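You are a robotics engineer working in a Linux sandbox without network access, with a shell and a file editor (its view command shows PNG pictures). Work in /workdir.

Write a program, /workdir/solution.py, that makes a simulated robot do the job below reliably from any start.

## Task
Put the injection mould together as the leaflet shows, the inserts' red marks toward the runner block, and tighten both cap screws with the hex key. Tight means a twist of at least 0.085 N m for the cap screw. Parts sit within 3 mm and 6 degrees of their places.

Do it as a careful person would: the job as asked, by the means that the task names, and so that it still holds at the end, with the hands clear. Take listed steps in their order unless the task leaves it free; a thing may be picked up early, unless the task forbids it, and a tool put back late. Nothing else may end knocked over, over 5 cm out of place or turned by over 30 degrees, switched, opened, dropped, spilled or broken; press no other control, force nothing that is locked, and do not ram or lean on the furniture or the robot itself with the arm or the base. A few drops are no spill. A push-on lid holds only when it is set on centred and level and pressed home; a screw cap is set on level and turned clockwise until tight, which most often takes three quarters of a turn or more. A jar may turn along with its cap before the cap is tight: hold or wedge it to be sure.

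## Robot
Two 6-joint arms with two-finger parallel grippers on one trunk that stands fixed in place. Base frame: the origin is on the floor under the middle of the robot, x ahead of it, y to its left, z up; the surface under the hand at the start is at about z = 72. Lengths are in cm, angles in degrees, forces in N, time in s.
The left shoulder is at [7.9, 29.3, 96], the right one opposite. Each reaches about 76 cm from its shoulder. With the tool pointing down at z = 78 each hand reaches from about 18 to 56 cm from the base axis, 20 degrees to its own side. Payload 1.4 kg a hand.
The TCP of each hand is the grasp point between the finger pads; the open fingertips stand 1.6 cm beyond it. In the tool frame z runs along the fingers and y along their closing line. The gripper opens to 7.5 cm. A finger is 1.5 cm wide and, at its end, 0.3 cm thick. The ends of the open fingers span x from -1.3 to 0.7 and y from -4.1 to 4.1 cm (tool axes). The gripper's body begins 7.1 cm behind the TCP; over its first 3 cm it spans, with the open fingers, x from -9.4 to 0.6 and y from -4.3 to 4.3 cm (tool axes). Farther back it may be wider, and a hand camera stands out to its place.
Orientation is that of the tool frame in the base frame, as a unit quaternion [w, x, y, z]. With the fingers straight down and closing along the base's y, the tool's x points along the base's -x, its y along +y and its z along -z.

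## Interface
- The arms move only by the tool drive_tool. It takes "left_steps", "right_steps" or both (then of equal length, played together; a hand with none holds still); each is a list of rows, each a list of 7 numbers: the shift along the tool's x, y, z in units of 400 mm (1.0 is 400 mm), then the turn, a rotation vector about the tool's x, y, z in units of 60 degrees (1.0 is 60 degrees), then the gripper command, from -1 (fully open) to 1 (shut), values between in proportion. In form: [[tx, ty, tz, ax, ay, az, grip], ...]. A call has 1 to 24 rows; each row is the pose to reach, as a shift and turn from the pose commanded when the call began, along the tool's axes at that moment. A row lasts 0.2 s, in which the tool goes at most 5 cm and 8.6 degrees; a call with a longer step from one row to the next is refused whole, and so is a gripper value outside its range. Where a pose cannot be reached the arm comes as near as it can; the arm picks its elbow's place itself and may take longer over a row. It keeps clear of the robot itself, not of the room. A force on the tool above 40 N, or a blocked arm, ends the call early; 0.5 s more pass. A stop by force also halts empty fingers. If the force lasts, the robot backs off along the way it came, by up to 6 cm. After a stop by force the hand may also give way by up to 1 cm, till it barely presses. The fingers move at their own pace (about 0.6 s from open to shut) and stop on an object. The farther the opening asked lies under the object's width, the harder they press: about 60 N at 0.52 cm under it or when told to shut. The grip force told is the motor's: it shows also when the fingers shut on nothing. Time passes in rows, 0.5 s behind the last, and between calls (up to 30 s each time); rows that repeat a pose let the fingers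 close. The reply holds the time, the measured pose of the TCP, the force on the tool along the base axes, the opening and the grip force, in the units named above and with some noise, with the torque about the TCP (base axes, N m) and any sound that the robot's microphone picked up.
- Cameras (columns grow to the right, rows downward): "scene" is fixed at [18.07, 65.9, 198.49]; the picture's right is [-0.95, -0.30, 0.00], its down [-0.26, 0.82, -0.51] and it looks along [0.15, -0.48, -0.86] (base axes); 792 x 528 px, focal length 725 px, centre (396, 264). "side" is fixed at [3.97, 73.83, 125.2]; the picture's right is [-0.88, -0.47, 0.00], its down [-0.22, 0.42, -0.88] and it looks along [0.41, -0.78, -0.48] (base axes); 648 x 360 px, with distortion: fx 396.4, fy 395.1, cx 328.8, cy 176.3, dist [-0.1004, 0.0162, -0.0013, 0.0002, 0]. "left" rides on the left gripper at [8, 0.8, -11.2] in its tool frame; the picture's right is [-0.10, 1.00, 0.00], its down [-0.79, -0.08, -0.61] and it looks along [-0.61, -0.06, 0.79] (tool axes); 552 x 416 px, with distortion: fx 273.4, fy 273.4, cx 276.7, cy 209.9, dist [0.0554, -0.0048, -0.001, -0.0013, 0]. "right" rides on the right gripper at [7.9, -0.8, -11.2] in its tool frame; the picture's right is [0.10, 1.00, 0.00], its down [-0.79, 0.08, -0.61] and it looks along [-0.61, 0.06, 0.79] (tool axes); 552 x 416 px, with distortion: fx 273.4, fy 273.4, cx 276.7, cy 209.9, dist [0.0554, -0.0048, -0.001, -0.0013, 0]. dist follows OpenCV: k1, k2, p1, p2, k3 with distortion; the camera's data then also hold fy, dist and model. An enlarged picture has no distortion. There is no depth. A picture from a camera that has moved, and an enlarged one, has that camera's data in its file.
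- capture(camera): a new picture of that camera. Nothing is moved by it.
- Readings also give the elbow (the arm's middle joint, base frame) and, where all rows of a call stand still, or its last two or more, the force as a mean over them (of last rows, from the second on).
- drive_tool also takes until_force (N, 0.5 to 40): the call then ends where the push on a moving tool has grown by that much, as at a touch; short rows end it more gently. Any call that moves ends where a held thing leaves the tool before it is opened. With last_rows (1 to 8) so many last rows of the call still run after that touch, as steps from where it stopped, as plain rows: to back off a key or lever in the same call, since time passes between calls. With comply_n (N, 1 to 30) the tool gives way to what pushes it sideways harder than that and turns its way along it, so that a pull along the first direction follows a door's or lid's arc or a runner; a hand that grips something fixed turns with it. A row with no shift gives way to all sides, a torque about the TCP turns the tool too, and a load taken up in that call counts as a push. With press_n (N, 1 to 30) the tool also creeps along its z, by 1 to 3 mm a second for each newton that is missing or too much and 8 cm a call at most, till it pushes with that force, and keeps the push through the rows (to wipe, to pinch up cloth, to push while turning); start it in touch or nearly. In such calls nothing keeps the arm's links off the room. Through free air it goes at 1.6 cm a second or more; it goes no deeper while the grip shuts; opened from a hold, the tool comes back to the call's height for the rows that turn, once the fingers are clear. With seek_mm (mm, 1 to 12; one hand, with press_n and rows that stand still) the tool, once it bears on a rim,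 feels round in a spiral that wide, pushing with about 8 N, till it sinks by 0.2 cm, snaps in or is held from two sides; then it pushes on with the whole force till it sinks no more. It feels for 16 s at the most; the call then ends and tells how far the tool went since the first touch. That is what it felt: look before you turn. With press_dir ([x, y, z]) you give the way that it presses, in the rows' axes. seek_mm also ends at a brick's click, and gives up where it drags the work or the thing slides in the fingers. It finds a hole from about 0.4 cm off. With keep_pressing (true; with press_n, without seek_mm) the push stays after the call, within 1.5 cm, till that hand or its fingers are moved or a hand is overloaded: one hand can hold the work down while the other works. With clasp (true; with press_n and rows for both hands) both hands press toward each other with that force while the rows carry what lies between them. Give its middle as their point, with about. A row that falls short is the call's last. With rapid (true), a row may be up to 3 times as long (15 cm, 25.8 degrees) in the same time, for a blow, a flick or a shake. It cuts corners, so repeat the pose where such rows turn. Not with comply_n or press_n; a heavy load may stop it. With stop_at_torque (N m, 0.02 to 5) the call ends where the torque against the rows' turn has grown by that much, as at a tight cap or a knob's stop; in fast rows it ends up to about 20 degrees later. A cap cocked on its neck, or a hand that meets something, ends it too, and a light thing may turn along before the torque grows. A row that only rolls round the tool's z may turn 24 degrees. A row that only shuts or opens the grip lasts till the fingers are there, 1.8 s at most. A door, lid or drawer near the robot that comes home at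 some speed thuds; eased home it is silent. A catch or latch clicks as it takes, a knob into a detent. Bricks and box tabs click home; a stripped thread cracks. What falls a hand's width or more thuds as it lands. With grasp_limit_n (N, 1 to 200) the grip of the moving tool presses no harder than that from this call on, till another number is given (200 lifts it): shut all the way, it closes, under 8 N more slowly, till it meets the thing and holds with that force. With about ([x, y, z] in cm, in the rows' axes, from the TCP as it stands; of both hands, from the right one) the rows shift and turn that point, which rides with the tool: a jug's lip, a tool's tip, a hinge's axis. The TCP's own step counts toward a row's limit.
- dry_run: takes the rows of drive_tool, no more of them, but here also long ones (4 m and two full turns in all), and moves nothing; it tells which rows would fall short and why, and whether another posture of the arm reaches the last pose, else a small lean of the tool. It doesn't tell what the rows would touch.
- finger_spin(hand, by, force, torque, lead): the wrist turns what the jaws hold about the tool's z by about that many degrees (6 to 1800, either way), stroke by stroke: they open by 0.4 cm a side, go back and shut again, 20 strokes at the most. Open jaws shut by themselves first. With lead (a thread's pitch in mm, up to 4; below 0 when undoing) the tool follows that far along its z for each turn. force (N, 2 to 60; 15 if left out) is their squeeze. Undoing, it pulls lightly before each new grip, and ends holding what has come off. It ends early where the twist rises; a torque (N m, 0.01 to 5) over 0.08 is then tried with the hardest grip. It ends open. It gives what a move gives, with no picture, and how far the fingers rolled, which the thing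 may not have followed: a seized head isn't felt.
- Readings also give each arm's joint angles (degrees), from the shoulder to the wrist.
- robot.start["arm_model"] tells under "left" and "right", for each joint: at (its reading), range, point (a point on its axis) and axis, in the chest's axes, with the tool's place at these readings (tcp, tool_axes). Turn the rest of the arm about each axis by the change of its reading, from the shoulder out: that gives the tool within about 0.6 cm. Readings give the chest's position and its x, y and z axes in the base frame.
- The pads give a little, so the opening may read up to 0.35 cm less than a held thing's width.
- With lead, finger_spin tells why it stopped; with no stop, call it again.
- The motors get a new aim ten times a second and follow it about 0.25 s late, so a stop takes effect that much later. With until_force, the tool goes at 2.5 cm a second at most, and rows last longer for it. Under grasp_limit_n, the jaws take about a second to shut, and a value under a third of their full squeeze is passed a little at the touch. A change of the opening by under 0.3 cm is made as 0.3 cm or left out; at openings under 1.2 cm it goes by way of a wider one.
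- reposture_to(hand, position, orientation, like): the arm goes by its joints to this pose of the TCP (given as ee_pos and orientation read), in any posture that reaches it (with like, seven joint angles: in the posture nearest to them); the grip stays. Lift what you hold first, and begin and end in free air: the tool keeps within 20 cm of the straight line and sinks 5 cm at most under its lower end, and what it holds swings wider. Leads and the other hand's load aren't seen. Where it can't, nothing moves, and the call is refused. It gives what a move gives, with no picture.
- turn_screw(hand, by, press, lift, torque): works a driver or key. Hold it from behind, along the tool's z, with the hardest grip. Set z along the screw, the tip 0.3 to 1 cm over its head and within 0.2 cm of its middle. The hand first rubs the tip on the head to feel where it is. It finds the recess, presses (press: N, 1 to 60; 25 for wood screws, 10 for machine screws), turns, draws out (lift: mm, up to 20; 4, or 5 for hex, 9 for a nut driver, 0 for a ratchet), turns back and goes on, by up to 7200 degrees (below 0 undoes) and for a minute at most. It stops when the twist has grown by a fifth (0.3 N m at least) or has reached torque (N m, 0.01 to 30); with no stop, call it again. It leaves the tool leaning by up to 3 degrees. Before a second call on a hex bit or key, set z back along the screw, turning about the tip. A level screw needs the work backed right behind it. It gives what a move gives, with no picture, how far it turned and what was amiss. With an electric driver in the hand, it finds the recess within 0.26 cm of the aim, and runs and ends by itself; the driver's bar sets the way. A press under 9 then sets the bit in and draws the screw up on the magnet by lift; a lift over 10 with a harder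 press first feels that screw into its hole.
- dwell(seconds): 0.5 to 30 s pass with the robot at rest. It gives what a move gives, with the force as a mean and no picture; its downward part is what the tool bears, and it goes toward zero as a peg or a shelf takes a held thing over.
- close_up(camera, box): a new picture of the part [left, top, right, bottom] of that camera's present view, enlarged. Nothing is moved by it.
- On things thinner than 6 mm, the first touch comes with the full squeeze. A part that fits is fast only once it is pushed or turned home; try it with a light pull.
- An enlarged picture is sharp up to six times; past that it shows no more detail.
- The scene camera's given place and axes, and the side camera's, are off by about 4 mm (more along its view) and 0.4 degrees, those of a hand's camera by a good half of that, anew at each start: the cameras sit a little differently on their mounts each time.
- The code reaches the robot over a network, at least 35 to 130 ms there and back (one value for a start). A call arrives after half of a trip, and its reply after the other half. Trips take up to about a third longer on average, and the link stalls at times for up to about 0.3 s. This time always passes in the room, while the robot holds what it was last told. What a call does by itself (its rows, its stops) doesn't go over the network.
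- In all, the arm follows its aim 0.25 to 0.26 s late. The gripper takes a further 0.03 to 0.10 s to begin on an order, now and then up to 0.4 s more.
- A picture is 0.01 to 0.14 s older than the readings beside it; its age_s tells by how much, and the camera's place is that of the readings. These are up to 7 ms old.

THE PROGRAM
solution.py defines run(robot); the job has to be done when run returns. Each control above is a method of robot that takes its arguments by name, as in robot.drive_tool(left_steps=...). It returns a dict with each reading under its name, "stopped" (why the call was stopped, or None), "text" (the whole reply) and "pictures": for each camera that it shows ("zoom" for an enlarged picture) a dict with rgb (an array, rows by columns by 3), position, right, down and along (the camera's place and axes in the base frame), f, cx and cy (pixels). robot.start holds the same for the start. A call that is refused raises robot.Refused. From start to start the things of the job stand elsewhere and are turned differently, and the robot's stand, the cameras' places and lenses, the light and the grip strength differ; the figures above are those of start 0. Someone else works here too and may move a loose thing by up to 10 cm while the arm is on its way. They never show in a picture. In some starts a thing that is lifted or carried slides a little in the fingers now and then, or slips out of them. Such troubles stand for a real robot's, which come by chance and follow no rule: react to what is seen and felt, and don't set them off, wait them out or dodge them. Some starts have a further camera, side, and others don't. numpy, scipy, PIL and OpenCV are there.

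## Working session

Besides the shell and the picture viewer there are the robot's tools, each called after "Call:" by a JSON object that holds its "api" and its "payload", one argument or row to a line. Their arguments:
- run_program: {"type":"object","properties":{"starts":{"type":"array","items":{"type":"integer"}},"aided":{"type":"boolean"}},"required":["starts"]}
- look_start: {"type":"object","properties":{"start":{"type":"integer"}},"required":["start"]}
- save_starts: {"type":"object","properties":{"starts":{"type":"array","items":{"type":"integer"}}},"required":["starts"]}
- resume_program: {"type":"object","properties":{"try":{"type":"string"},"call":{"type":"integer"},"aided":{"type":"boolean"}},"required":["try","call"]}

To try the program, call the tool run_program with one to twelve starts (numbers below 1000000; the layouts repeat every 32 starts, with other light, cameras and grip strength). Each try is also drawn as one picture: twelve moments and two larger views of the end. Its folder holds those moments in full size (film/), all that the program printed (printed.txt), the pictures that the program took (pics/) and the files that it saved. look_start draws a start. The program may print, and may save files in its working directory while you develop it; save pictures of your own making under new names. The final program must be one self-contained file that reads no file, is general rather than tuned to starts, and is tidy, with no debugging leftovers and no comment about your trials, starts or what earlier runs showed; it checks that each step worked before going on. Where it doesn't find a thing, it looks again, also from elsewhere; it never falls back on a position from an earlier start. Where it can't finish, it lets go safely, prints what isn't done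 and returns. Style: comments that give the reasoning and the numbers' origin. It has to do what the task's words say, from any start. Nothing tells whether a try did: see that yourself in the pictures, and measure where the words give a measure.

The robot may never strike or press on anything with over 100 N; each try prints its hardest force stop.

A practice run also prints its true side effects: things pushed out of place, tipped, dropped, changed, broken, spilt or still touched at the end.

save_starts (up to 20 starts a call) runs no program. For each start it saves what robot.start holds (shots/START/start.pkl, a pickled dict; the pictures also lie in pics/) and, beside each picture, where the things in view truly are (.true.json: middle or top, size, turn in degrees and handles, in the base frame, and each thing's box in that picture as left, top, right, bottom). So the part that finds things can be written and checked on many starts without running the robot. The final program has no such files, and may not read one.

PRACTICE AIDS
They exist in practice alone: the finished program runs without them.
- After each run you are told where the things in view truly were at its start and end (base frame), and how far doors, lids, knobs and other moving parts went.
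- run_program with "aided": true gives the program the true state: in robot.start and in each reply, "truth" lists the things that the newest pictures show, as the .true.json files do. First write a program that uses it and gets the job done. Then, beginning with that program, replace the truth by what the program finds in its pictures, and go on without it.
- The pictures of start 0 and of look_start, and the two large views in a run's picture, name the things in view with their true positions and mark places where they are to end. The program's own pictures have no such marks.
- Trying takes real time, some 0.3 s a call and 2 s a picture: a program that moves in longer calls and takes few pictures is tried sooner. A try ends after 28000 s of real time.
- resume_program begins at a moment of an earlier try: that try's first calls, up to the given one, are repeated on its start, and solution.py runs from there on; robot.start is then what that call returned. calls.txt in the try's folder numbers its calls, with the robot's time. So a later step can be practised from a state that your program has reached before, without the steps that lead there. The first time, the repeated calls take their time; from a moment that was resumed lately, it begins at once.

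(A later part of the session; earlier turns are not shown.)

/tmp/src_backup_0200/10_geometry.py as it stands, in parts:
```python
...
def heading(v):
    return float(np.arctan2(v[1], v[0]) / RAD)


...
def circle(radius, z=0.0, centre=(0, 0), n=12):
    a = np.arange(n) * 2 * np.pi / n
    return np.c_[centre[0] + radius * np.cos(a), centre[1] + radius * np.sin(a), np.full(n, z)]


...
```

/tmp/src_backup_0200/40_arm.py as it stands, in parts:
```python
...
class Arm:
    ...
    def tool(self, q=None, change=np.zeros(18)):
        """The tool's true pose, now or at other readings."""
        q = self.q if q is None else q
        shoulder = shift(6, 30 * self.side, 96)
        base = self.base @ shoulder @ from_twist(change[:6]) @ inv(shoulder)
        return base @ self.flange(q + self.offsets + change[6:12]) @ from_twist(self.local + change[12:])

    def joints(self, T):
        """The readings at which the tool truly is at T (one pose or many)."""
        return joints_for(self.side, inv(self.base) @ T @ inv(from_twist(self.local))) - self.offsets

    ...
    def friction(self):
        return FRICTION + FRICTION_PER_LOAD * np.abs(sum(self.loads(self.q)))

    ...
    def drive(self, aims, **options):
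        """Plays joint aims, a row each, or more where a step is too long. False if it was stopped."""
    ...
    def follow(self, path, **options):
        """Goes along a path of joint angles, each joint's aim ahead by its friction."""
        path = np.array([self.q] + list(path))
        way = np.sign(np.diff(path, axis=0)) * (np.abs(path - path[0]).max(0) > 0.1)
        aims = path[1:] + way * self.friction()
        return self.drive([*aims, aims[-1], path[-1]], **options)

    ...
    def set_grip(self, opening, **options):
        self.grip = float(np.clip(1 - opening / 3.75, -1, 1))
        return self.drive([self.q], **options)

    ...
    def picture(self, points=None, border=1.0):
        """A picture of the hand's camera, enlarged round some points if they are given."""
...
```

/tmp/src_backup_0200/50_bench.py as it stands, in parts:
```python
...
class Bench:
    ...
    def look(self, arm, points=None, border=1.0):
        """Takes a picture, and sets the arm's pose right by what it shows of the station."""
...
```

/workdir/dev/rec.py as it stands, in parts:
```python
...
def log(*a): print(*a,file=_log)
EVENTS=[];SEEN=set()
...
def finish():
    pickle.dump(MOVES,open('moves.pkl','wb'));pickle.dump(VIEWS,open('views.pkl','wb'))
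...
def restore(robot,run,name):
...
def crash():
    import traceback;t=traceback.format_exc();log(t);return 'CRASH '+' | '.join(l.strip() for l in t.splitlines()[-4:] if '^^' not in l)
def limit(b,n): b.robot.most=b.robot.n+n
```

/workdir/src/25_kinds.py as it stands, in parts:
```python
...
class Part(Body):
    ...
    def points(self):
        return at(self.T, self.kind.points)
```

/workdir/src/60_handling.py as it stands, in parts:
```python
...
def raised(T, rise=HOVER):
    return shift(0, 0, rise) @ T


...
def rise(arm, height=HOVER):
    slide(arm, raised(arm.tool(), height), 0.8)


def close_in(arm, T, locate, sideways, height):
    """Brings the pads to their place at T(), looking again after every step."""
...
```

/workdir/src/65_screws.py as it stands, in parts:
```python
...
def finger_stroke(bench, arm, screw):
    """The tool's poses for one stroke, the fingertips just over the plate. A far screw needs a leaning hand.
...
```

```bash
cd /workdir && cat src/60_handling.py dev/rec.py dev/lib.py dev/ed.py
```

```text
# ---------------------------------------------------------------- taking a part and putting it somewhere

def raised(T, rise=HOVER):
    return shift(0, 0, rise) @ T


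def slide(arm, T, step=0.6):
    path = arm.line(T, step)
    if not arm.follow(path):
        raise Setback(f"the {arm.name} arm was stopped: {arm.reply['stopped']}")
    # Friction and sag leave the hand within 0.7 cm. To go on from farther off could drag the mould along.
    if norm(arm.tool()[:3, 3] - arm.tool(path[-1])[:3, 3]) > 1.3:
        raise Setback(f"the {arm.name} hand is caught on something")


def rise(arm, height=HOVER):
    slide(arm, raised(arm.tool(), height), 0.8)


def close_in(arm, T, locate, sideways, height):
    """Brings the pads to their place at T(), looking again after every step."""
    lag, blocked, stuck, floor = np.zeros(3), 0, 0, arm.floor.copy()
    for _ in range(9):
        miss, before = arm.miss(T(), PADS), arm.q
        if blocked < 2 and (abs(miss[2]) > height or norm(miss[:2]) > 0.5 or abs(miss[3]) > 5):
            target = shift(lag) @ T()
            slide(arm, target)
            lag = np.clip(0.5 * lag + 0.6 * arm.miss(target, PADS)[:3], -0.3, 0.3)
            blocked += miss[2] < -height and arm.tool()[2, 3] > arm.tool(before)[2, 3] - 0.04     # a fingertip is on the table
        elif stuck < 3 and arm.nudge(miss[[0, 1, 3]], arm.sweep(PADS)[[0, 1, 3]], (sideways, 2.0)):
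            stuck = stuck + 1 if np.abs(arm.q - before)[3:].max() < 0.04 else 0
        else:
            break
        locate()
    if stuck > 1:        # what held the wrist was not its own friction
        arm.floor = floor
    if norm(arm.miss(T(), PADS)[:3]) > 0.6:
        raise Setback(f"the {arm.name} hand doesn't get to its place")


def reach_round(bench, part, move):
    """Puts the open fingers round a part. Returns the function that measures its pose anew."""
    arm, G = move.arm, move.grasp.G
    part.T = move.begin
    arm.set_grip(move.opening[0])
    bench.go(arm, raised(part.T @ G))
    bench.look(arm)

    def locate(doubt=0.15):
        # A picture tells little of distance and tilt. So that these can't drift, each fit begins with the tilt
        # that the part was found with, and where its line of sight passes closest by the place that it was found at.
        middle, turned = at(move.begin, part.kind.middle), rotvec(part.T[:3, :3] @ move.begin[:3, :3].T) * Z
        off, sight, tie = part.middle() - middle, part.middle() - arm.camera()[:3, 3], weights(0.3, 0.3, 0.1)
        part.T = shift(off - sight * (sight @ tie @ off) / (sight @ tie @ sight)) @ turn_about(middle, rot(turned)) @ move.begin
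        if not bench.track(arm.picture(part.points()), part, resting_doubt(part, doubt, 12 * doubt, 0.1)):
            raise Setback(f"the {part.kind.name} isn't where it was")
    locate(0.3)
    # First to where the fingertips are just over the part, then down round it.
    over = part.points()[:, 2].max() + 0.45 - at(part.T @ G, [(0.6, 0, 1.6), (-0.5, 0, 1.6)])[:, 2].min()
    close_in(arm, lambda: raised(part.T @ G, over), locate, 0.15, 0.4)
    close_in(arm, lambda: part.T @ G, locate, 0.12, 0.13)
    return locate


def take(bench, part, move):
    arm, G = move.arm, move.grasp.G
    reach_round(bench, part, move)
    arm.set_grip(0)
    if abs(arm.opening - move.grasp.width + 0.1) > 0.3:
        raise Setback(f"the fingers didn't close on the {part.kind.name}")
    # Closing centres the part and turns it square to the pads; the rest stays as it was seen.
    off = twist(inv(shift(PADS)) @ inv(arm.tool()) @ part.T @ G @ shift(PADS)) * (1, 0, 1, 0, 1, 0)
    arm.held, arm.held_width = part, arm.opening
    arm.grasp = arm.gripped = shift(PADS) @ from_twist(off) @ inv(shift(PADS)) @ inv(G)
    rise(arm)
    if not bench.measure_grasp(arm, arm.picture(at(arm.tool() @ arm.grasp, part.kind.points), 0.8)):
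        raise Setback(f"the {part.kind.name} isn't held as it should be")


def watch(bench, arm):
    """A picture that shows both the held part and what is under it."""
    points = at(arm.tool() @ arm.grasp, arm.held.kind.points)
    bench.measure_grasp(arm, bench.look(arm, np.r_[points, points - Z], 3.0))


def line_up(bench, arm, T, within):
    """Brings the held part to where the shoulder alone will lower it onto T, and tells how far that
    is. On a straight way down the joints break loose one after another, and the part strays by
    2 or 3 mm; a single joint's arc is slanted, but sure."""
    lag, touch, stuck, floor = np.zeros(3), 0.0, 0, arm.floor.copy()
    for _ in range(18):
        foot, held, before = arm.grasp[:3, 3], arm.held, arm.q
        sweep, miss = arm.sweep(foot), arm.miss(T @ inv(arm.grasp), foot)
        slant = sweep[:3, 1] / sweep[2, 1]
        landing = np.array([[1, 0, -slant[0], 0], [0, 1, -slant[1], 0], [0, 0, 0, 1]])
        gap = held.points()[:, 2].min() - T[2, 3] - touch
        if stuck > 2 and gap < 0.45:      # the wrist doesn't budge: the part is lower than it seems, and touches
            touch, gap, stuck, arm.floor = touch + gap, 0, 0, floor.copy()
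        if gap < 0.2:
            back_off(arm, 0.5 - gap)
        elif gap > 1.05 or norm((landing @ miss)[:2]) > 0.6 or angle_between(held.T[:3, 2], T[:3, 2]) > 2.5:
            target = shift((0.6 + touch) * slant + lag) @ T @ inv(arm.grasp)
            if gap < 0.6:
                back_off(arm, 0.9 - gap)
            slide(arm, target)
            lag = 0.5 * lag + 0.6 * arm.miss(target, foot)[:3]
        elif arm.nudge(landing @ miss, landing @ sweep, within):
            stuck = stuck + 1 if np.abs(arm.q - before)[3:].max() < 0.04 else 0
        else:
            break
        watch(bench, arm)
    return -miss[2] - touch


def shaken(arm, aims, size, roll=0.0):
    """The aims with a circling of the wrist laid over them, by so many degrees more than its friction."""
    phase = np.arange(len(aims))[:, None] * np.pi / 4 - (0, np.pi / 2, 0)
    circling = np.clip(1.42 * np.cos(phase * (1, 1, 1.5)), -1, 1) * (arm.friction()[3:] + np.c_[size]) * (1, 1, roll)
    return aims + np.pad(circling, ((0, 0), (3, 0)))


def shoulder_aims(arm, rise):
    """Aims with which the shoulder alone raises the fingertips so far."""
    step = rise / arm.sweep(PADS)[2, 1]
    return arm.q + np.outer(np.sign(step) * arm.friction()[1] + step * np.array([0.3, 0.6, 1, 1]), np.eye(6)[1])


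def dip(arm, gap, force):
    """Aims that lower the held part across a gap by the shoulder alone, and press it down lightly."""
    aims = shoulder_aims(arm, -gap - 0.1)
    aims[-1] -= force * arm.sweep(arm.grasp[:3, 3])[2] / RAD / 100 * SOFTNESS * (0, 1, 1, 1, 1, 0)
    return aims


def try_rim(arm, gap, roll):
    """Sets the held part on a rim. The wrist then circles more and more, so that the part slides
    round till it drops in, and the arm follows it down a little."""
    aims = dip(arm, gap, 2.0)
    lower = aims[-1] + arm.joints(raised(arm.tool(), -0.7)) - arm.q
    lower[2] += np.sign(lower[2] - aims[-1, 2]) * arm.friction()[2]
    circles = np.r_[np.tile(aims[-1], (16, 1)), np.linspace(aims[-1], lower, 8)]
    arm.drive([*aims, *shaken(arm, circles, np.r_[np.linspace(0.1, 0.8, 16), np.full(8, 0.3)], roll), lower])


def back_off(arm, height):
    """Up by the shoulder alone. It breaks loose in steps of some millimetres, or not at once."""
    begin = arm.tool()[2, 3]
    for more in (0, 0.15, 0.3, 0.5):
        left = height - (arm.tool()[2, 3] - begin)
        if left > 0.4 * height:
            arm.drive(shoulder_aims(arm, left + more))


def press_down(arm, T, roll):
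    """Lowers the held part along its guide to a little under T, shaking it so that it can't wedge."""
    path = arm.line(raised(T, -0.5) @ inv(arm.grasp), 0.2)
    aims = np.r_[path, np.tile(path[-1], (6, 1))] + np.sign(path[-1] - arm.q) * arm.friction() * (0, 1, 1, 0, 0, 0)
    arm.drive([*shaken(arm, aims, np.full(len(aims), 0.1), roll), aims[-1]])


def let_go(arm, opening):
    part, arm.held = arm.held, None
    part.T = arm.tool() @ arm.grasp
    arm.drive([arm.q])
    arm.set_grip(opening)
    rise(arm)


def seat(bench, arm, goal, rims):
    """Lowers the held part into its place, past the rims: the heights over that place at which it can catch."""
    part, rims = arm.held, list(rims)
    top, roll = rims[-1], 0.0 if part.kind.round else 1.0
    within = (0.05, 3.0 if part.kind.round or part.kind is KEY else min(0.35, 2.5 / part.kind.radius))
    misses, presses, error, aside = 0, 0, np.zeros(3), np.zeros(3)
    watch(bench, arm)
    while misses < 7:
        if rims:
            target = raised(goal, rims[0])
            try_rim(arm, line_up(bench, arm, shift(error + aside) @ target, within), roll)
            watch(bench, arm)
            off = part.T[:3, 3] - target[:3, 3]
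            if off[2] - error[2] < -min(0.4, 0.6 * rims[0]):
                rims, aside = rims[1:], np.zeros(3)
                continue
            # It rests on the rim, so its height is known: what the picture says beyond that is an error
            # along the line of sight. The next try aims against the miss, and a little round about.
            sight = part.T[:3, 3] - arm.camera()[:3, 3]
            error = sight / sight[2] * np.clip(off[2], -0.3, 0.15)
            missed, misses = (off - error - aside) * (1, 1, 0), misses + 1
            aside = -0.5 * unit(missed) * min(norm(missed), 0.2) + 0.06 * (misses > 1) * (rot(110 * misses * Z) @ X)
        elif part.T[2, 3] - goal[2, 3] - error[2] < (0.1, 0.2, 0.3, top - 0.45)[presses]:
            return
        elif presses < 3:
            press_down(arm, goal, roll)
            presses += 1
            watch(bench, arm)
        else:
            rise(arm, 1.5)
            rims, misses, presses = [top], misses + 1, 0
            watch(bench, arm)
    raise Setback(f"the {part.kind.name} doesn't go in")


def fit_in(bench, move, rims):
    arm, part, goal = move.arm, move.arm.held, move.end
    bench.go(arm, raised(goal, rims[0] + 2) @ inv(arm.grasp))
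    bench.look(arm)
    seat(bench, arm, goal, rims)
    let_go(arm, move.opening[1])
    bench.look(arm)
    part.T = goal = raised(goal, -part.kind.drop)
    seen = bench.track(bench.look(arm, part.points(), 1.5), part, spread(0.03, 0.03, 0.2, 0.5, 0.5, 0.7))
    if not seen or norm(part.T[:3, 3] - goal[:3, 3]) > 0.25:
        raise Setback(f"the {part.kind.name} isn't in its place")
    # It stands level on its seat; only its play sideways is taken from the picture.
    part.T = goal @ from_twist(twist(inv(goal) @ part.T) * (1, 1, 0, 0, 0, 1))
    part.fitted = True


def lay_down(bench, move):
    arm, part = move.arm, move.arm.held
    bench.go(arm, raised(move.end) @ inv(arm.grasp))
    bench.look(arm)
    if not bench.measure_grasp(arm, arm.picture(at(arm.tool() @ arm.grasp, part.kind.points), 0.8)):
        raise Setback(f"the {part.kind.name} isn't held as it should be")
    slide(arm, raised(move.end, 0.3) @ inv(arm.grasp))
    bench.look(arm)
    now, then = (at(T, part.kind.points)[:, 2].min() for T in (arm.tool() @ arm.grasp, move.end))
    arm.drive(dip(arm, now - then, 1.5))
    let_go(arm, move.opening[1])
    part.T = shift(*(part.T[:2, 3] - move.end[:2, 3]), 0) @ move.end
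    bench.look(arm)
    if not bench.track(arm.picture(part.points()), part, resting_doubt(part, 0.2, 4)) or part.match < 0.65:
        raise Setback(f"the {part.kind.name} didn't stay as it was laid")


def put_aside(bench, move):
    """Lays the held part down on the mat, wherever the grasp that it is in allows."""
    arm, part = move.arm, move.arm.held
    if move.grasp is WORKING_GRASP:
        return lay_down(bench, move)
    poses = (np.array(stopovers(bench, part, 8))[:, None] @ part.kind.turns).reshape(-1, 4, 4)
    costs, around = pose_costs(arm, poses @ move.grasp.G), Surroundings(bench, arm)
    for k in np.argsort(costs)[:60]:
        cramped, opening = hand_room(around, poses[k] @ move.grasp.G, move.grasp.width)
        if costs[k] + cramped < NEVER:
            return lay_down(bench, Move(arm, move.grasp, move.begin, poses[k], (opening, opening), False))
    raise Setback(f"there is no room for laying the {part.kind.name} down")
# dev: helpers for experiments on the robot
from lib import *
import lib,os,types
def truth_origin(robot):
    b=[t for t in robot.start['truth'] if t['name']=='brass sprue pin'][0]['centre'];return np.array([b[0]-2,b[1]-25.1,72.8])
from t_plan import truth_parts,KINDS
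_log=open('log.txt','w',buffering=1) if '/runs/' in os.getcwd() else sys.stdout
def log(*a): print(*a,file=_log)
EVENTS=[];SEEN=set()
def _print(*a): log('PRINT',*a);EVENTS.append(' '.join(map(str,a)))
lib.print=_print
class Counted:
    """robot proxy: counts calls"""
    def __init__(s,robot,n=0): s.r=robot;s.n=n;s.start=robot.start;s.Refused=robot.Refused;s.time=0;s.most=1e9
    def __getattr__(s,name):
        f=getattr(s.r,name)
        def g(**k):
            assert s.n<s.most,'call limit'
            r=f(**k);s.n+=1;s.time=r.get('time',s.time);s.last=r
            if r.get('stopped'): log('    STOP',name,r['stopped'])
            odd=[l for l in r.get('text','').split('\n') if l and not l.startswith(('time','left_','right_','chest'))]
            odd=[l for l in odd if l[:25] not in SEEN or any(w in l.lower() for w in('crack','thud','click','hear','sound'))]
            for l in odd: SEEN.add(l[:25]);log('    TEXT',s.n,l[:200])
            return r
        return g
_n=[0];VIEWS=[];MOVES=[]
def snap(view,tag,extra=(),**meta):
    os.makedirs('dbg',exist_ok=True);_n[0]+=1
    im=draw(view,list(getattr(view,'outlines',[]))+list(extra));cv2.putText(im,f'{_n[0]} {tag}',(4,im.shape[0]-6),0,.45,(0,255,0),1,cv2.LINE_AA)
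    cv2.imwrite(f'dbg/{_n[0]:04d}_{tag.split()[0]}.jpg',im)
    if meta: VIEWS.append(dict(n=_n[0],T=view.T,call=getattr(view,'call',None),hiders=[h.T for h in view.hiders],**meta))
def _patch():
    look,track,jerk,follow,picture=Bench.look,Bench.track,Arm.jerk,Arm.follow,Arm.picture
    def picture2(arm,*a,**k):
        v=picture(arm,*a,**k);v.call=arm.robot.n;v.opening=arm.opening;v.arm=arm.name;return v
    def look2(b,arm,*a,**k):
        p=arm.tool()@shift(0,0,2);v=look(b,arm,*a,**k);v.look_outlines=getattr(v,'outlines',[]);v.outlines=[]
        n=sum(len(o.uv) for o in v.look_outlines);g=sum(o.good.sum() for o in v.look_outlines if hasattr(o,'good'))
        if not a: snap(v,f'look {v.located}',v.look_outlines,kind=None,ok=v.located,opening=arm.opening)
        log(f'  look {"" if a else "#%d"%_n[0]} {arm.name} t={b.robot.time} ok={v.located} {g}/{n}',twist(inv(p)@arm.tool()@shift(0,0,2)))
        return v
    def track2(b,view,part,doubt,*a,**k):
        T=part.T;ok=track(b,view,part,doubt,*a,**k);d=twist(inv(T)@part.T)
        snap(view,f'track {part.kind.name} {ok} {part.match:.2f}',getattr(view,'look_outlines',[]),kind=part.kind.name,P=part.T,ok=ok,match=part.match,opening=getattr(view,'opening',0),held=any(a.held is part for a in b.arms))
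        log(f'  track #{_n[0]} {part.kind.name} {ok} {part.match:.2f}/{part.seen}',d);return ok
    def jerk2(a,change):
        q=a.q;jerk(a,change);log('    jerk',change[-3:],'->',a.q-q)
    def follow2(a,path,**k):
        q=a.q;ff=np.sign(np.array(list(path))[-1]-q)*a.friction();r=follow(a,path,**k);path=np.array(list(path));t=a.tool(path[-1])
        MOVES.append((a.name,a.held.kind.name if a.held else None,q,path,a.q,0,ff-a.sag(a.q)))
        log('    follow',len(path),path[-1]-q,'err',a.q-path[-1],'tip',(a.tool()[:3,3]-t[:3,3]));return r
    Bench.look,Bench.track,Arm.jerk,Arm.follow,Arm.picture=look2,track2,jerk2,follow2,picture2
_patch()
def finish():
    pickle.dump(MOVES,open('moves.pkl','wb'));pickle.dump(VIEWS,open('views.pkl','wb'))
def aided_bench(robot):
    O=truth_origin(robot);b=Bench(Counted(robot))
    for a in b.arms: a.base=shift(-O)
    b.parts=truth_parts(robot.start['truth'],O)
    for p in b.parts:
        if p.kind is BRASS: p.T=shift(2,25.1,.4)
        if p.kind is PILLAR: p.T=shift(*min(PILLAR_RACK_HOLES,key=lambda h:abs(h[1]-p.T[1,3])),.4)
        if p.kind is BUSH: p.T=shift(-7.5,-30.5,1.17)
    for a in b.arms: b.park(a)
    for a in b.arms: log('mount',b.measure_mount(a),twist(a.mount));b.look(a)
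    b.O=O;return b,O
def checkpoint(b,name):
    """state without robot, kinds by name"""
    arms=[{k:(b.parts.index(v) if k=='held' and v is not None else v) for k,v in a.__dict__.items() if k!='robot'} for a in b.arms]
    parts=[{**{k:v for k,v in p.__dict__.items() if k not in('shape','kind','only_view')},'kind':p.kind.name} for p in b.parts]
    pickle.dump(dict(arms=arms,parts=parts,n=b.robot.n,O=getattr(b,'O',None)),open(f'cp_{name}.pkl','wb'));log('CHECKPOINT',name,'call',b.robot.n)
def restore(robot,run,name):
    d=pickle.load(open(f'/workdir/runs/{run}/cp_{name}.pkl','rb'));c=Counted(robot,d['n']);c.start=start(0);b=Bench(c);b.O=d['O']
    kinds={k.name:k for k in lib.__dict__.values() if isinstance(k,Kind)}
    b.parts=[]
    for p in d['parts']:
        q=Part(kinds[p.pop('kind')]);q.__dict__.update(p);b.parts.append(q)
    for a,s in zip(b.arms,d['arms']):
        a.__dict__.update(s)
        if a.held is not None: a.held=b.parts[a.held]
        if '/runs/' in os.getcwd():
            q=a.q;a.read(robot.start);assert np.abs(a.q-q).max()<3,('replay differs',a.q-q)
    c.time=robot.start['time']
    return b
def trace(*names):
    for n in names:
        def w(fn,n):
            def g(*a,**k):
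                log('>',n,*[x.kind.name for x in a if isinstance(x,Part)]);r=fn(*a,**k)
                arm=[x for x in a if isinstance(x,Arm)]
                if arm and arm[0].held is not None: T=arm[0].tool()@arm[0].grasp;log('<',n,T[:3,3],rotvec(swing(Z,T[:3,2]))[:2],round(heading(T[:3,0]),1),arm[0].reply[arm[0].name+'_force'],'t',arm[0].reply['time'])
                return r
            return g
        f=w(getattr(lib,n),n);setattr(lib,n,f);globals()[n]=f
_cert=lib.certainty
def _cert2(b,v,p):
    c=_cert(b,v,p);log(f'    certainty {p.kind.name} {c:.2f} match {p.match:.2f}',p.middle());return c
lib.certainty=_cert2
def compare(b,i):
    """found parts against the saved truth of this layout"""
    O=origin(i%32)+[0,0,72.8];out=[]
    for p in b.lying_about():
        tr=[t for t in truth(i%32) if t['name']==p.kind.name and 'centre' in t]
        if not tr or p.kind is KEY: continue
        t=min(tr,key=lambda t:norm(np.array(t['centre'])-O-p.middle()));d=p.middle()-(np.array(t['centre'])-O);tilt=angle_between(Z,p.T[:3,2])
        if p.kind.round and p.kind not in(SCREW,BUSH,RING): tilt=min(tilt,180-tilt);t['tilt']=min(t['tilt'],180-t['tilt'])
        yaw=wrap(heading(p.T[:3,0])-t['yaw']) if p.kind is INSERT else 0
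        log('PART',p.kind.name,p.middle(),d,round(tilt),t['tilt'],round(yaw))
        if norm(d)>.6 or abs(tilt-t['tilt'])>8 or abs(yaw)>8: out.append(f"{p.kind.name} off {d} tilt {tilt:.0f}/{t['tilt']} yaw {yaw:.0f}")
    return out
def start_number():
    return int(os.getcwd().split('start')[-1].split('_')[0])
def crash():
    import traceback;t=traceback.format_exc();log(t);return 'CRASH '+' | '.join(l.strip() for l in t.splitlines()[-4:] if '^^' not in l)
def limit(b,n): b.robot.most=b.robot.n+n
# dev: load the source parts as one module
import glob,sys,pickle,json,time
sys.path.insert(0,'/workdir/dev')
for _f in sorted(glob.glob('/workdir/src/*.py')):
    exec(compile(open(_f).read(),_f,'exec'),globals())
from util import sheet,plot,origin,truth,start
np.set_printoptions(precision=2,suppress=True,linewidth=170)
def draw(view,outlines=None,k=1,gamma=0.8):
    im=(255*(view.rgb[:,:,::-1]/255.)**gamma).astype(np.uint8).copy()
    if k!=1: im=cv2.resize(im,None,fx=k,fy=k,interpolation=cv2.INTER_CUBIC)
    for o in (outlines if outlines is not None else getattr(view,'outlines',[])):
        if o.body.T is not None: o.locate()
        good=getattr(o,'good',np.ones(len(o.uv),bool))
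        for p,g in zip(o.uv,good): cv2.circle(im,tuple(np.round(((p+.5)*k-.5)*16).astype(int)),14,(0,255,255) if g else (0,0,255),-1,cv2.LINE_AA,4)
    return im
def rectify(view,T,z,x,y,res=60):
    xs=np.arange(x[0],x[1],1/res);ys=np.arange(y[0],y[1],1/res)
    P=np.stack(np.meshgrid(xs,ys),-1).reshape(-1,2);P=np.c_[P,np.full(len(P),z)]
    uv=view.project(at(T,P)).reshape(len(ys),len(xs),2).astype(np.float32)
    im=cv2.remap(view.rgb[:,:,::-1].copy(),uv[...,0],uv[...,1],cv2.INTER_CUBIC)
    for a in range(int(np.ceil(x[0])),int(x[1])+1):
        for b in range(int(np.ceil(y[0])),int(y[1])+1):
            p=(int(round((a-x[0])*res)),int(round((b-y[0])*res)));cv2.drawMarker(im,p,(0,0,255) if a and b else (255,0,0),cv2.MARKER_CROSS,5)
    return im
def sub(path,a,b,count=1):
    path='/workdir/'+path;s=open(path).read();assert a in s,(path,a);open(path,'w').write(s.replace(a,b,count))
def between(path,a,b,new):
    """replace from the start of a up to (not including) b; b=None: to the end"""
    path='/workdir/'+path;s=open(path).read();i=s.index(a);j=len(s) if b is None else s.index(b,i+1);open(path,'w').write(s[:i]+new+s[j:])
```

```bash
cd /workdir; ls runs | tail -30; ls runs/037_start0; cat runs/037_start0/printed.txt | head; grep -E "STEP|FLATS|TIGHT|PRINT|TEXT" runs/037_start0/log.txt | cut -c1-260 | head -100
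```

```text
014_start9
015_start10
015_start23
015_start7
016_start10
016_start23
016_start7
017_start0
018_start0
019_start0
019_start15
020_start0
020_start15
021_start0
022_start0
023_start0
024_start0
025_start0
026_start0
027_start0
028_start0
029_start0
030_start0
031_start0
032_start0
033_start0
034_start0
035_start0
036_start0
037_start0
calls.txt
cp_loose.pkl
cp_tight.pkl
dbg
film
film.png
log.txt
moves.pkl
pics
printed.txt
solution.py
views.pkl
 []
    TEXT 1631 right joints allow a turn about the tool's z of: [190.0, -50.0]
    TEXT 1634 taken
    TEXT 1635 6.01 times; it has an f, cx and cy of its own
FLATS [-0.05 -6.97  2.3 ] -23.421524661964288 [([39.5, -7.5, 76.9], -87.0, 0), ([39.4, -21.5, 76.9], -24.0, 0)]
    TEXT 1637 3.44 times; it has an f, cx and cy of its own
    TEXT 1639 3.22 times; it has an f, cx and cy of its own
FLATS [-0.03  7.02  2.3 ] -27.568158844037757 [([39.5, -7.5, 76.9], -87.0, 0), ([39.4, -21.5, 76.9], -22.0, 0)]
    TEXT 1649 3.47 times; it has an f, cx and cy of its own
    TEXT 1651 3.25 times; it has an f, cx and cy of its own
    TEXT 1655 3.27 times; it has an f, cx and cy of its own
    TEXT 1665 6.02 times; it has an f, cx and cy of its own
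FLATS [-0.05 -6.97  2.32] -20.69364796095827 [([39.5, -7.5, 76.9], -15.0, 0), ([39.4, -21.5, 76.9], -22.0, 0), ([40.3, -43.5, 74.4], -90.0, 0)]
    TEXT 1670 2.35 times; it has an f, cx and cy of its own
    TEXT 1672 2.08 times; it has an f, cx and cy of its own
    TEXT 1674 2.06 times; it has an f, cx and cy of its own
    TEXT 1676 1.91 times; it has an f, cx and cy of its own
    TEXT 1678 1.96 times; it has an f, cx and cy of its own
    TEXT 1680 1.92 times; it has an f, cx and cy of its own
    TEXT 1682 1.90 times; it has an f, cx and cy of its own
    TEXT 1684 1.94 times; it has an f, cx and cy of its own
    TEXT 1687 2.01 times; it has an f, cx and cy of its own
    TEXT 1691 1.37 times; it has an f, cx and cy of its own
    TEXT 1693 1.36 times; it has an f, cx and cy of its own
    TEXT 1731 5.22 times; it has an f, cx and cy of its own
STEP 130.0 [ 0.06 -6.97  5.64] open 0.44 w 0.001 [ 0.95 -1.44 -0.34] [([39.4, -7.5, 76.9], -15.0, 0), ([39.4, -21.5, 76.9], -22.0, 0), ([38.6, -20.5, 83.3], -70.0, 91)]
STEP 126.7 [ 0.19 -6.81  5.66] open 0.46 w 0.008 [-0.7  -2.76 -1.24] [([39.5, -7.5, 76.9], -15.0, 0), ([39.4, -21.5, 76.9], -22.0, 0), ([38.6, -20.6, 83.2], -88.0, 92)]
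STEP 121.8 [ 0.2  -6.87  5.69] open 0.46 w 0.017 [-0.65 -1.84 -1.67] [([39.5, -7.5, 76.9], -15.0, 0), ([39.4, -21.5, 76.9], -22.0, 0), ([38.6, -20.4, 83.2], -96.0, 91)]
    TEXT 1737 5.18 times; it has an f, cx and cy of its own
STEP 117.1 [ 0.33 -6.79  5.71] open 0.48 w 0.031 [ 1.01 -2.92 -1.23] [([39.5, -7.5, 76.9], -15.0, 0), ([39.4, -21.5, 76.9], -22.0, 0), ([38.7, -20.4, 83.2], -75.0, 91)]
STEP 112.5 [ 0.37 -6.8   5.69] open 0.48 w 0.040 [ 0.85 -2.36 -1.94] [([39.5, -7.5, 76.9], -15.0, 0), ([39.4, -21.5, 76.9], -22.0, 0), ([38.7, -20.3, 83.2], -42.0, 90)]
    TEXT 1754 2.36 times; it has an f, cx and cy of its own
FLATS [-0.05 -6.97  2.32] -22.298818628694686 [([39.5, -7.5, 76.9], -15.0, 0), ([39.4, -21.5, 76.9], -22.0, 0)]
TIGHT
FLATS [-0.03  7.02  2.32] -15.094414622035627 [([39.5, -7.5, 76.9], -15.0, 0), ([39.4, -21.5, 76.9], -22.0, 0), ([40.4, -43.6, 74.4], -89.0, 0)]
    TEXT 1766 2.31 times; it has an f, cx and cy of its own
    TEXT 1768 2.10 times; it has an f, cx and cy of its own
    TEXT 1775 1.99 times; it has an f, cx and cy of its own
    TEXT 1779 1.35 times; it has an f, cx and cy of its own
    TEXT 1781 1.34 times; it has an f, cx and cy of its own
    TEXT 1791 5.13 times; it has an f, cx and cy of its own
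STEP 135.5 [0.03 7.13 5.56] open 0.44 w -0.018 [ 1.27 -0.84 -0.13] [([39.5, -7.5, 76.9], -15.0, 0), ([38.5, -6.4, 83.2], -60.0, 90)]
STEP 132.2 [0.09 7.32 5.63] open 0.44 w -0.013 [ 0.26 -2.39 -0.94] [([39.5, -7.5, 76.9], -18.0, 0), ([38.6, -6.4, 83.2], -97.0, 91)]
STEP 127.0 [0.26 7.46 5.66] open 0.44 w -0.014 [ 1.29 -2.1  -0.66] [([39.5, -7.5, 76.9], -23.0, 0), ([38.7, -6.3, 83.2], -41.0, 90)]
STEP 122.5 [0.3  7.43 5.66] open 0.44 w -0.017 [ 0.08 -2.14 -1.36] [([39.5, -7.5, 76.9], -27.0, 0), ([38.9, -6.2, 83.2], 13.0, 89)]
STEP 117.0 [0.35 7.4  5.69] open 0.44 w -0.017 [ 1.48 -1.46 -1.15] [([39.5, -7.5, 76.9], -32.0, 0), ([39.0, -6.1, 83.2], 2.0, 90)]
STEP 112.2 [0.38 7.38 5.68] open 0.44 w -0.018 [ 0.62 -1.51 -1.45] [([39.5, -7.5, 76.9], -37.0, 0), ([39.1, -6.0, 83.2], 21.0, 89)]
STEP 106.9 [0.38 7.31 5.66] open 0.44 w -0.020 [ 0.65 -0.85 -1.56] [([39.5, -7.5, 76.9], -43.0, 0), ([39.2, -6.0, 83.2], 42.0, 89)]
STEP 102.1 [0.39 7.29 5.66] open 0.44 w -0.009 [ 0.98 -1.01 -1.73] [([39.5, -7.5, 76.9], -47.0, 0), ([39.4, -6.0, 83.2], 28.0, 89)]
STEP 97.1 [0.39 7.29 5.66] open 0.44 w -0.008 [ 1.12 -0.95 -1.92] [([39.5, -7.5, 76.9], -52.0, 0), ([39.5, -6.0, 83.2], 31.0, 89)]
STEP 91.7 [0.44 7.18 5.65] open 0.44 w -0.008 [ 1.73 -0.41 -1.9 ] [([39.5, -7.5, 76.9], -57.0, 0), ([39.6, -6.0, 83.2], 30.0, 90)]
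    TEXT 1811 5.08 times; it has an f, cx and cy of its own
STEP 86.6 [0.49 7.09 5.63] open 0.44 w -0.004 [ 2.08 -0.02 -2.16] [([39.5, -7.5, 76.9], -61.0, 0), ([39.7, -6.0, 83.2], 56.0, 90)]
STEP 81.9 [0.39 7.14 5.62] open 0.46 w 0.013 [ 1.6  -0.63 -2.17] [([39.5, -7.5, 76.9], -62.0, 0), ([39.8, -6.0, 83.2], 4.0, 90)]
STEP 76.5 [0.4  7.07 5.61] open 0.48 w 0.026 [ 1.59 -0.15 -2.04] [([39.5, -7.5, 76.9], -63.0, 0), ([39.8, -6.0, 83.2], -13.0, 90)]
    TEXT 1822 1.98 times; it has an f, cx and cy of its own
    TEXT 1830 2.34 times; it has an f, cx and cy of its own
FLATS [-0.03  7.02  2.32] -2.2042992315648884 [([39.5, -7.5, 76.9], -63.0, 0), ([39.4, -21.5, 76.9], -22.0, 0)]
    TEXT 1839 2.32 times; it has an f, cx and cy of its own
    TEXT 1851 1.93 times; it has an f, cx and cy of its own
    TEXT 1854 2.00 times; it has an f, cx and cy of its own
STEP 148.5 [-0.14  7.07  5.57] open 0.46 w 0.007 [ 0.26 -0.89 -0.24] [([39.5, -7.5, 76.9], -63.0, 0), ([38.3, -6.7, 83.2], -19.0, 90)]
STEP 144.6 [-0.12  7.18  5.62] open 0.46 w 0.006 [-0.77 -2.2  -0.55] [([39.5, -7.5, 76.9], -63.0, 0), ([38.4, -6.7, 83.2], -68.0, 91)]
STEP 140.2 [-0.1   7.23  5.66] open 0.46 w 0.015 [-0.26 -1.97 -1.45] [([39.5, -7.5, 76.9], -63.0, 0), ([38.3, -6.6, 83.2], -101.0, 91)]
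STEP 135.5 [-0.02  7.34  5.66] open 0.48 w 0.031 [ 0.84 -2.83 -1.1 ] [([39.5, -7.5, 76.9], -63.0, 0), ([38.4, -6.6, 83.2], -32.0, 90)]
STEP 130.4 [0.   7.32 5.67] open 0.48 w 0.040 [ 0.45 -2.03 -1.41] [([39.5, -7.5, 76.9], -63.0, 0), ([38.4, -6.5, 83.2], 27.0, 90)]
FLATS [-0.03  7.02  2.32] -2.172201936132313 [([39.5, -7.5, 76.9], -63.0, 0), ([39.4, -21.5, 76.9], -22.0, 0)]
TIGHT
```

```bash
cd /workdir && cat > solution.py <<'E'
import sys; sys.path.insert(0,'/workdir/dev')
import rec;from rec import *
def tr(b,a,s):
    a.picture(s.points());return [t['yaw'] for t in sorted([t for t in b.robot.last.get('truth',[]) if t['name']=='cap screw'],key=lambda t:abs(t['centre'][1]+14.5-s.T[1,3]))][:1]
def stroke(b,a,s,poses,opening,fine=False):
    def locate(): b.look(a, at(s.T, circle(0.5, SCREW_LENGTH)), 3.0)
    b.go(a,raised(poses[0],2.5));b.look(a)
    close_in(a, lambda: raised(poses[0], 1.3), locate, 0.25, 0.5)
    close_in(a, lambda: poses[0], locate, 0.15, 0.1)
    a.set_grip(opening);a.drive([a.q]*2)
    log('GRIP',opening,a.opening,a.reply['right_grip_force'],tr(b,a,s))
    if fine:
        qs=a.joints(poses[1:]);qs=qs+(a.q-a.joints(poses[0]))
        prev=a.q
        for q in qs:
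            aim=q+np.sign(q-prev)*a.friction()*(np.abs(q-prev)>.1);prev=q
            a.drive([aim]);r=a.reply
            log('STEP',round(heading(a.tool()[:3,0]),1),'lag',(a.aim-a.q),'F',r['right_force'],'M',r['right_ft_torque'],r['right_grip_force'],tr(b,a,s))
    else:
        a.follow(a.joints(poses[1:]))
    log('END',opening,a.opening,a.reply['right_grip_force'],tr(b,a,s))
    a.set_grip(2.0);rise(a,2.5)
def run(robot):
    b=restore(robot,'031_start0','16');out=''
    rec.limit(b,900)
    try:
        a=b.arms[1];screws=[p for p in b.parts if p.kind is SCREW];a.set_grip(2.0)
        s=max(screws,key=lambda s:s.T[1,3]);st=finger_stroke(b,a,s);log('LEN',len(st))
        stroke(b,a,s,st[30:7:-1],0,True)
        for o in (0.92,0.86,0.8,0.74,0.68,0.6,0.5):
            stroke(b,a,s,st[8:23],o)
        stroke(b,a,s,st[8:31],0,True)
        stroke(b,a,s,st[8:31],2.0,True)
        stroke(b,a,s,st[30:7:-1],0,True)
        stroke(b,a,s,st[8:35],0,True)
    except Setback as e: out+=f' SETBACK {e}'
    except Exception: out+=crash()
    finally: finish();print(out,EVENTS)
E
```

```text
(no output)
```

Call:
{"api": "resume_program", "payload": {
  "try": "031_start0",
  "call": 1630,
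  "aided": true
}}

```text
start 0: the program ran to its end; ended at 2501 s after 573 calls; force stops 0; side effects: none; picture: runs/038_start0/film.png
truly, at the start (base frame, cm): guide pillar middle [49.0, 24.5, 76.0], turned -90.0 degrees; guide pillar middle [49.0, 20.0, 76.0], turned -90.0 degrees; guide pillar middle [49.0, 15.5, 76.0], turned -90.0 degrees; guide pillar middle [49.0, 11.0, 76.0], turned -90.0 degrees; brass sprue pin middle [41.5, 10.6, 74.9], turned -90.0 degrees; runner block middle [53.2, 7.0, 74.0], turned -175.0 degrees; cavity insert middle [34.0, 34.3, 73.2], turned -102.0 degrees; cavity insert middle [54.4, 21.2, 74.0], turned -73.0 degrees; core pin middle [30.2, 8.7, 74.1], turned 115.0 degrees; core pin middle [54.7, 30.9, 73.3], turned -41.0 degrees; core pin middle [31.3, 25.0, 74.1], turned -170.0 degrees; core pin middle [22.0, 5.7, 73.3], turned 125.0 degrees; mould plate middle [52.6, -28.0, 73.5], turned 85.0 degrees; sprue bush middle [32.0, -45.0, 75.4], turned -90.0 degrees; locating ring middle [28.1, -63.5, 72.5], turned 159.0 degrees; cap screw middle [54.1, -47.0, 73.2], turned 37.0 degrees
truly, at the end (base frame, cm): guide pillar middle [37.9, -5.5, 76.2], turned 143.0 degrees; guide pillar middle [37.8, -23.5, 76.2], turned -83.0 degrees; guide pillar middle [41.1, -5.5, 76.2], turned -40.0 degrees; guide pillar middle [41.0, -23.5, 76.2], turned -125.0 degrees; core pin middle [38.6, -10.2, 76.7], turned 24.0 degrees; core pin middle [40.3, -10.2, 76.7], turned -124.0 degrees; core pin middle [38.6, -18.8, 76.7], turned -162.0 degrees; core pin middle [40.2, -18.9, 76.7], turned 108.0 degrees; mould plate middle [39.5, -14.5, 77.5], turned 89.0 degrees; sprue bush middle [39.5, -14.5, 78.2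], turned 20.0 degrees; locating ring middle [39.5, -14.6, 78.7], turned -113.0 degrees; cap screw middle [39.5, -7.6, 76.9], turned -83.0 degrees; cap screw middle [39.4, -21.6, 76.9], turned -23.0 degrees; mould bolster middle [39.5, -14.6, 74.2], turned -90.0 degrees; mould board middle [40.0, -14.5, 73.7], turned -90.0 degrees; leaflet middle [71.0, -11.2, 85.3], turned -92.0 degrees
 []
```

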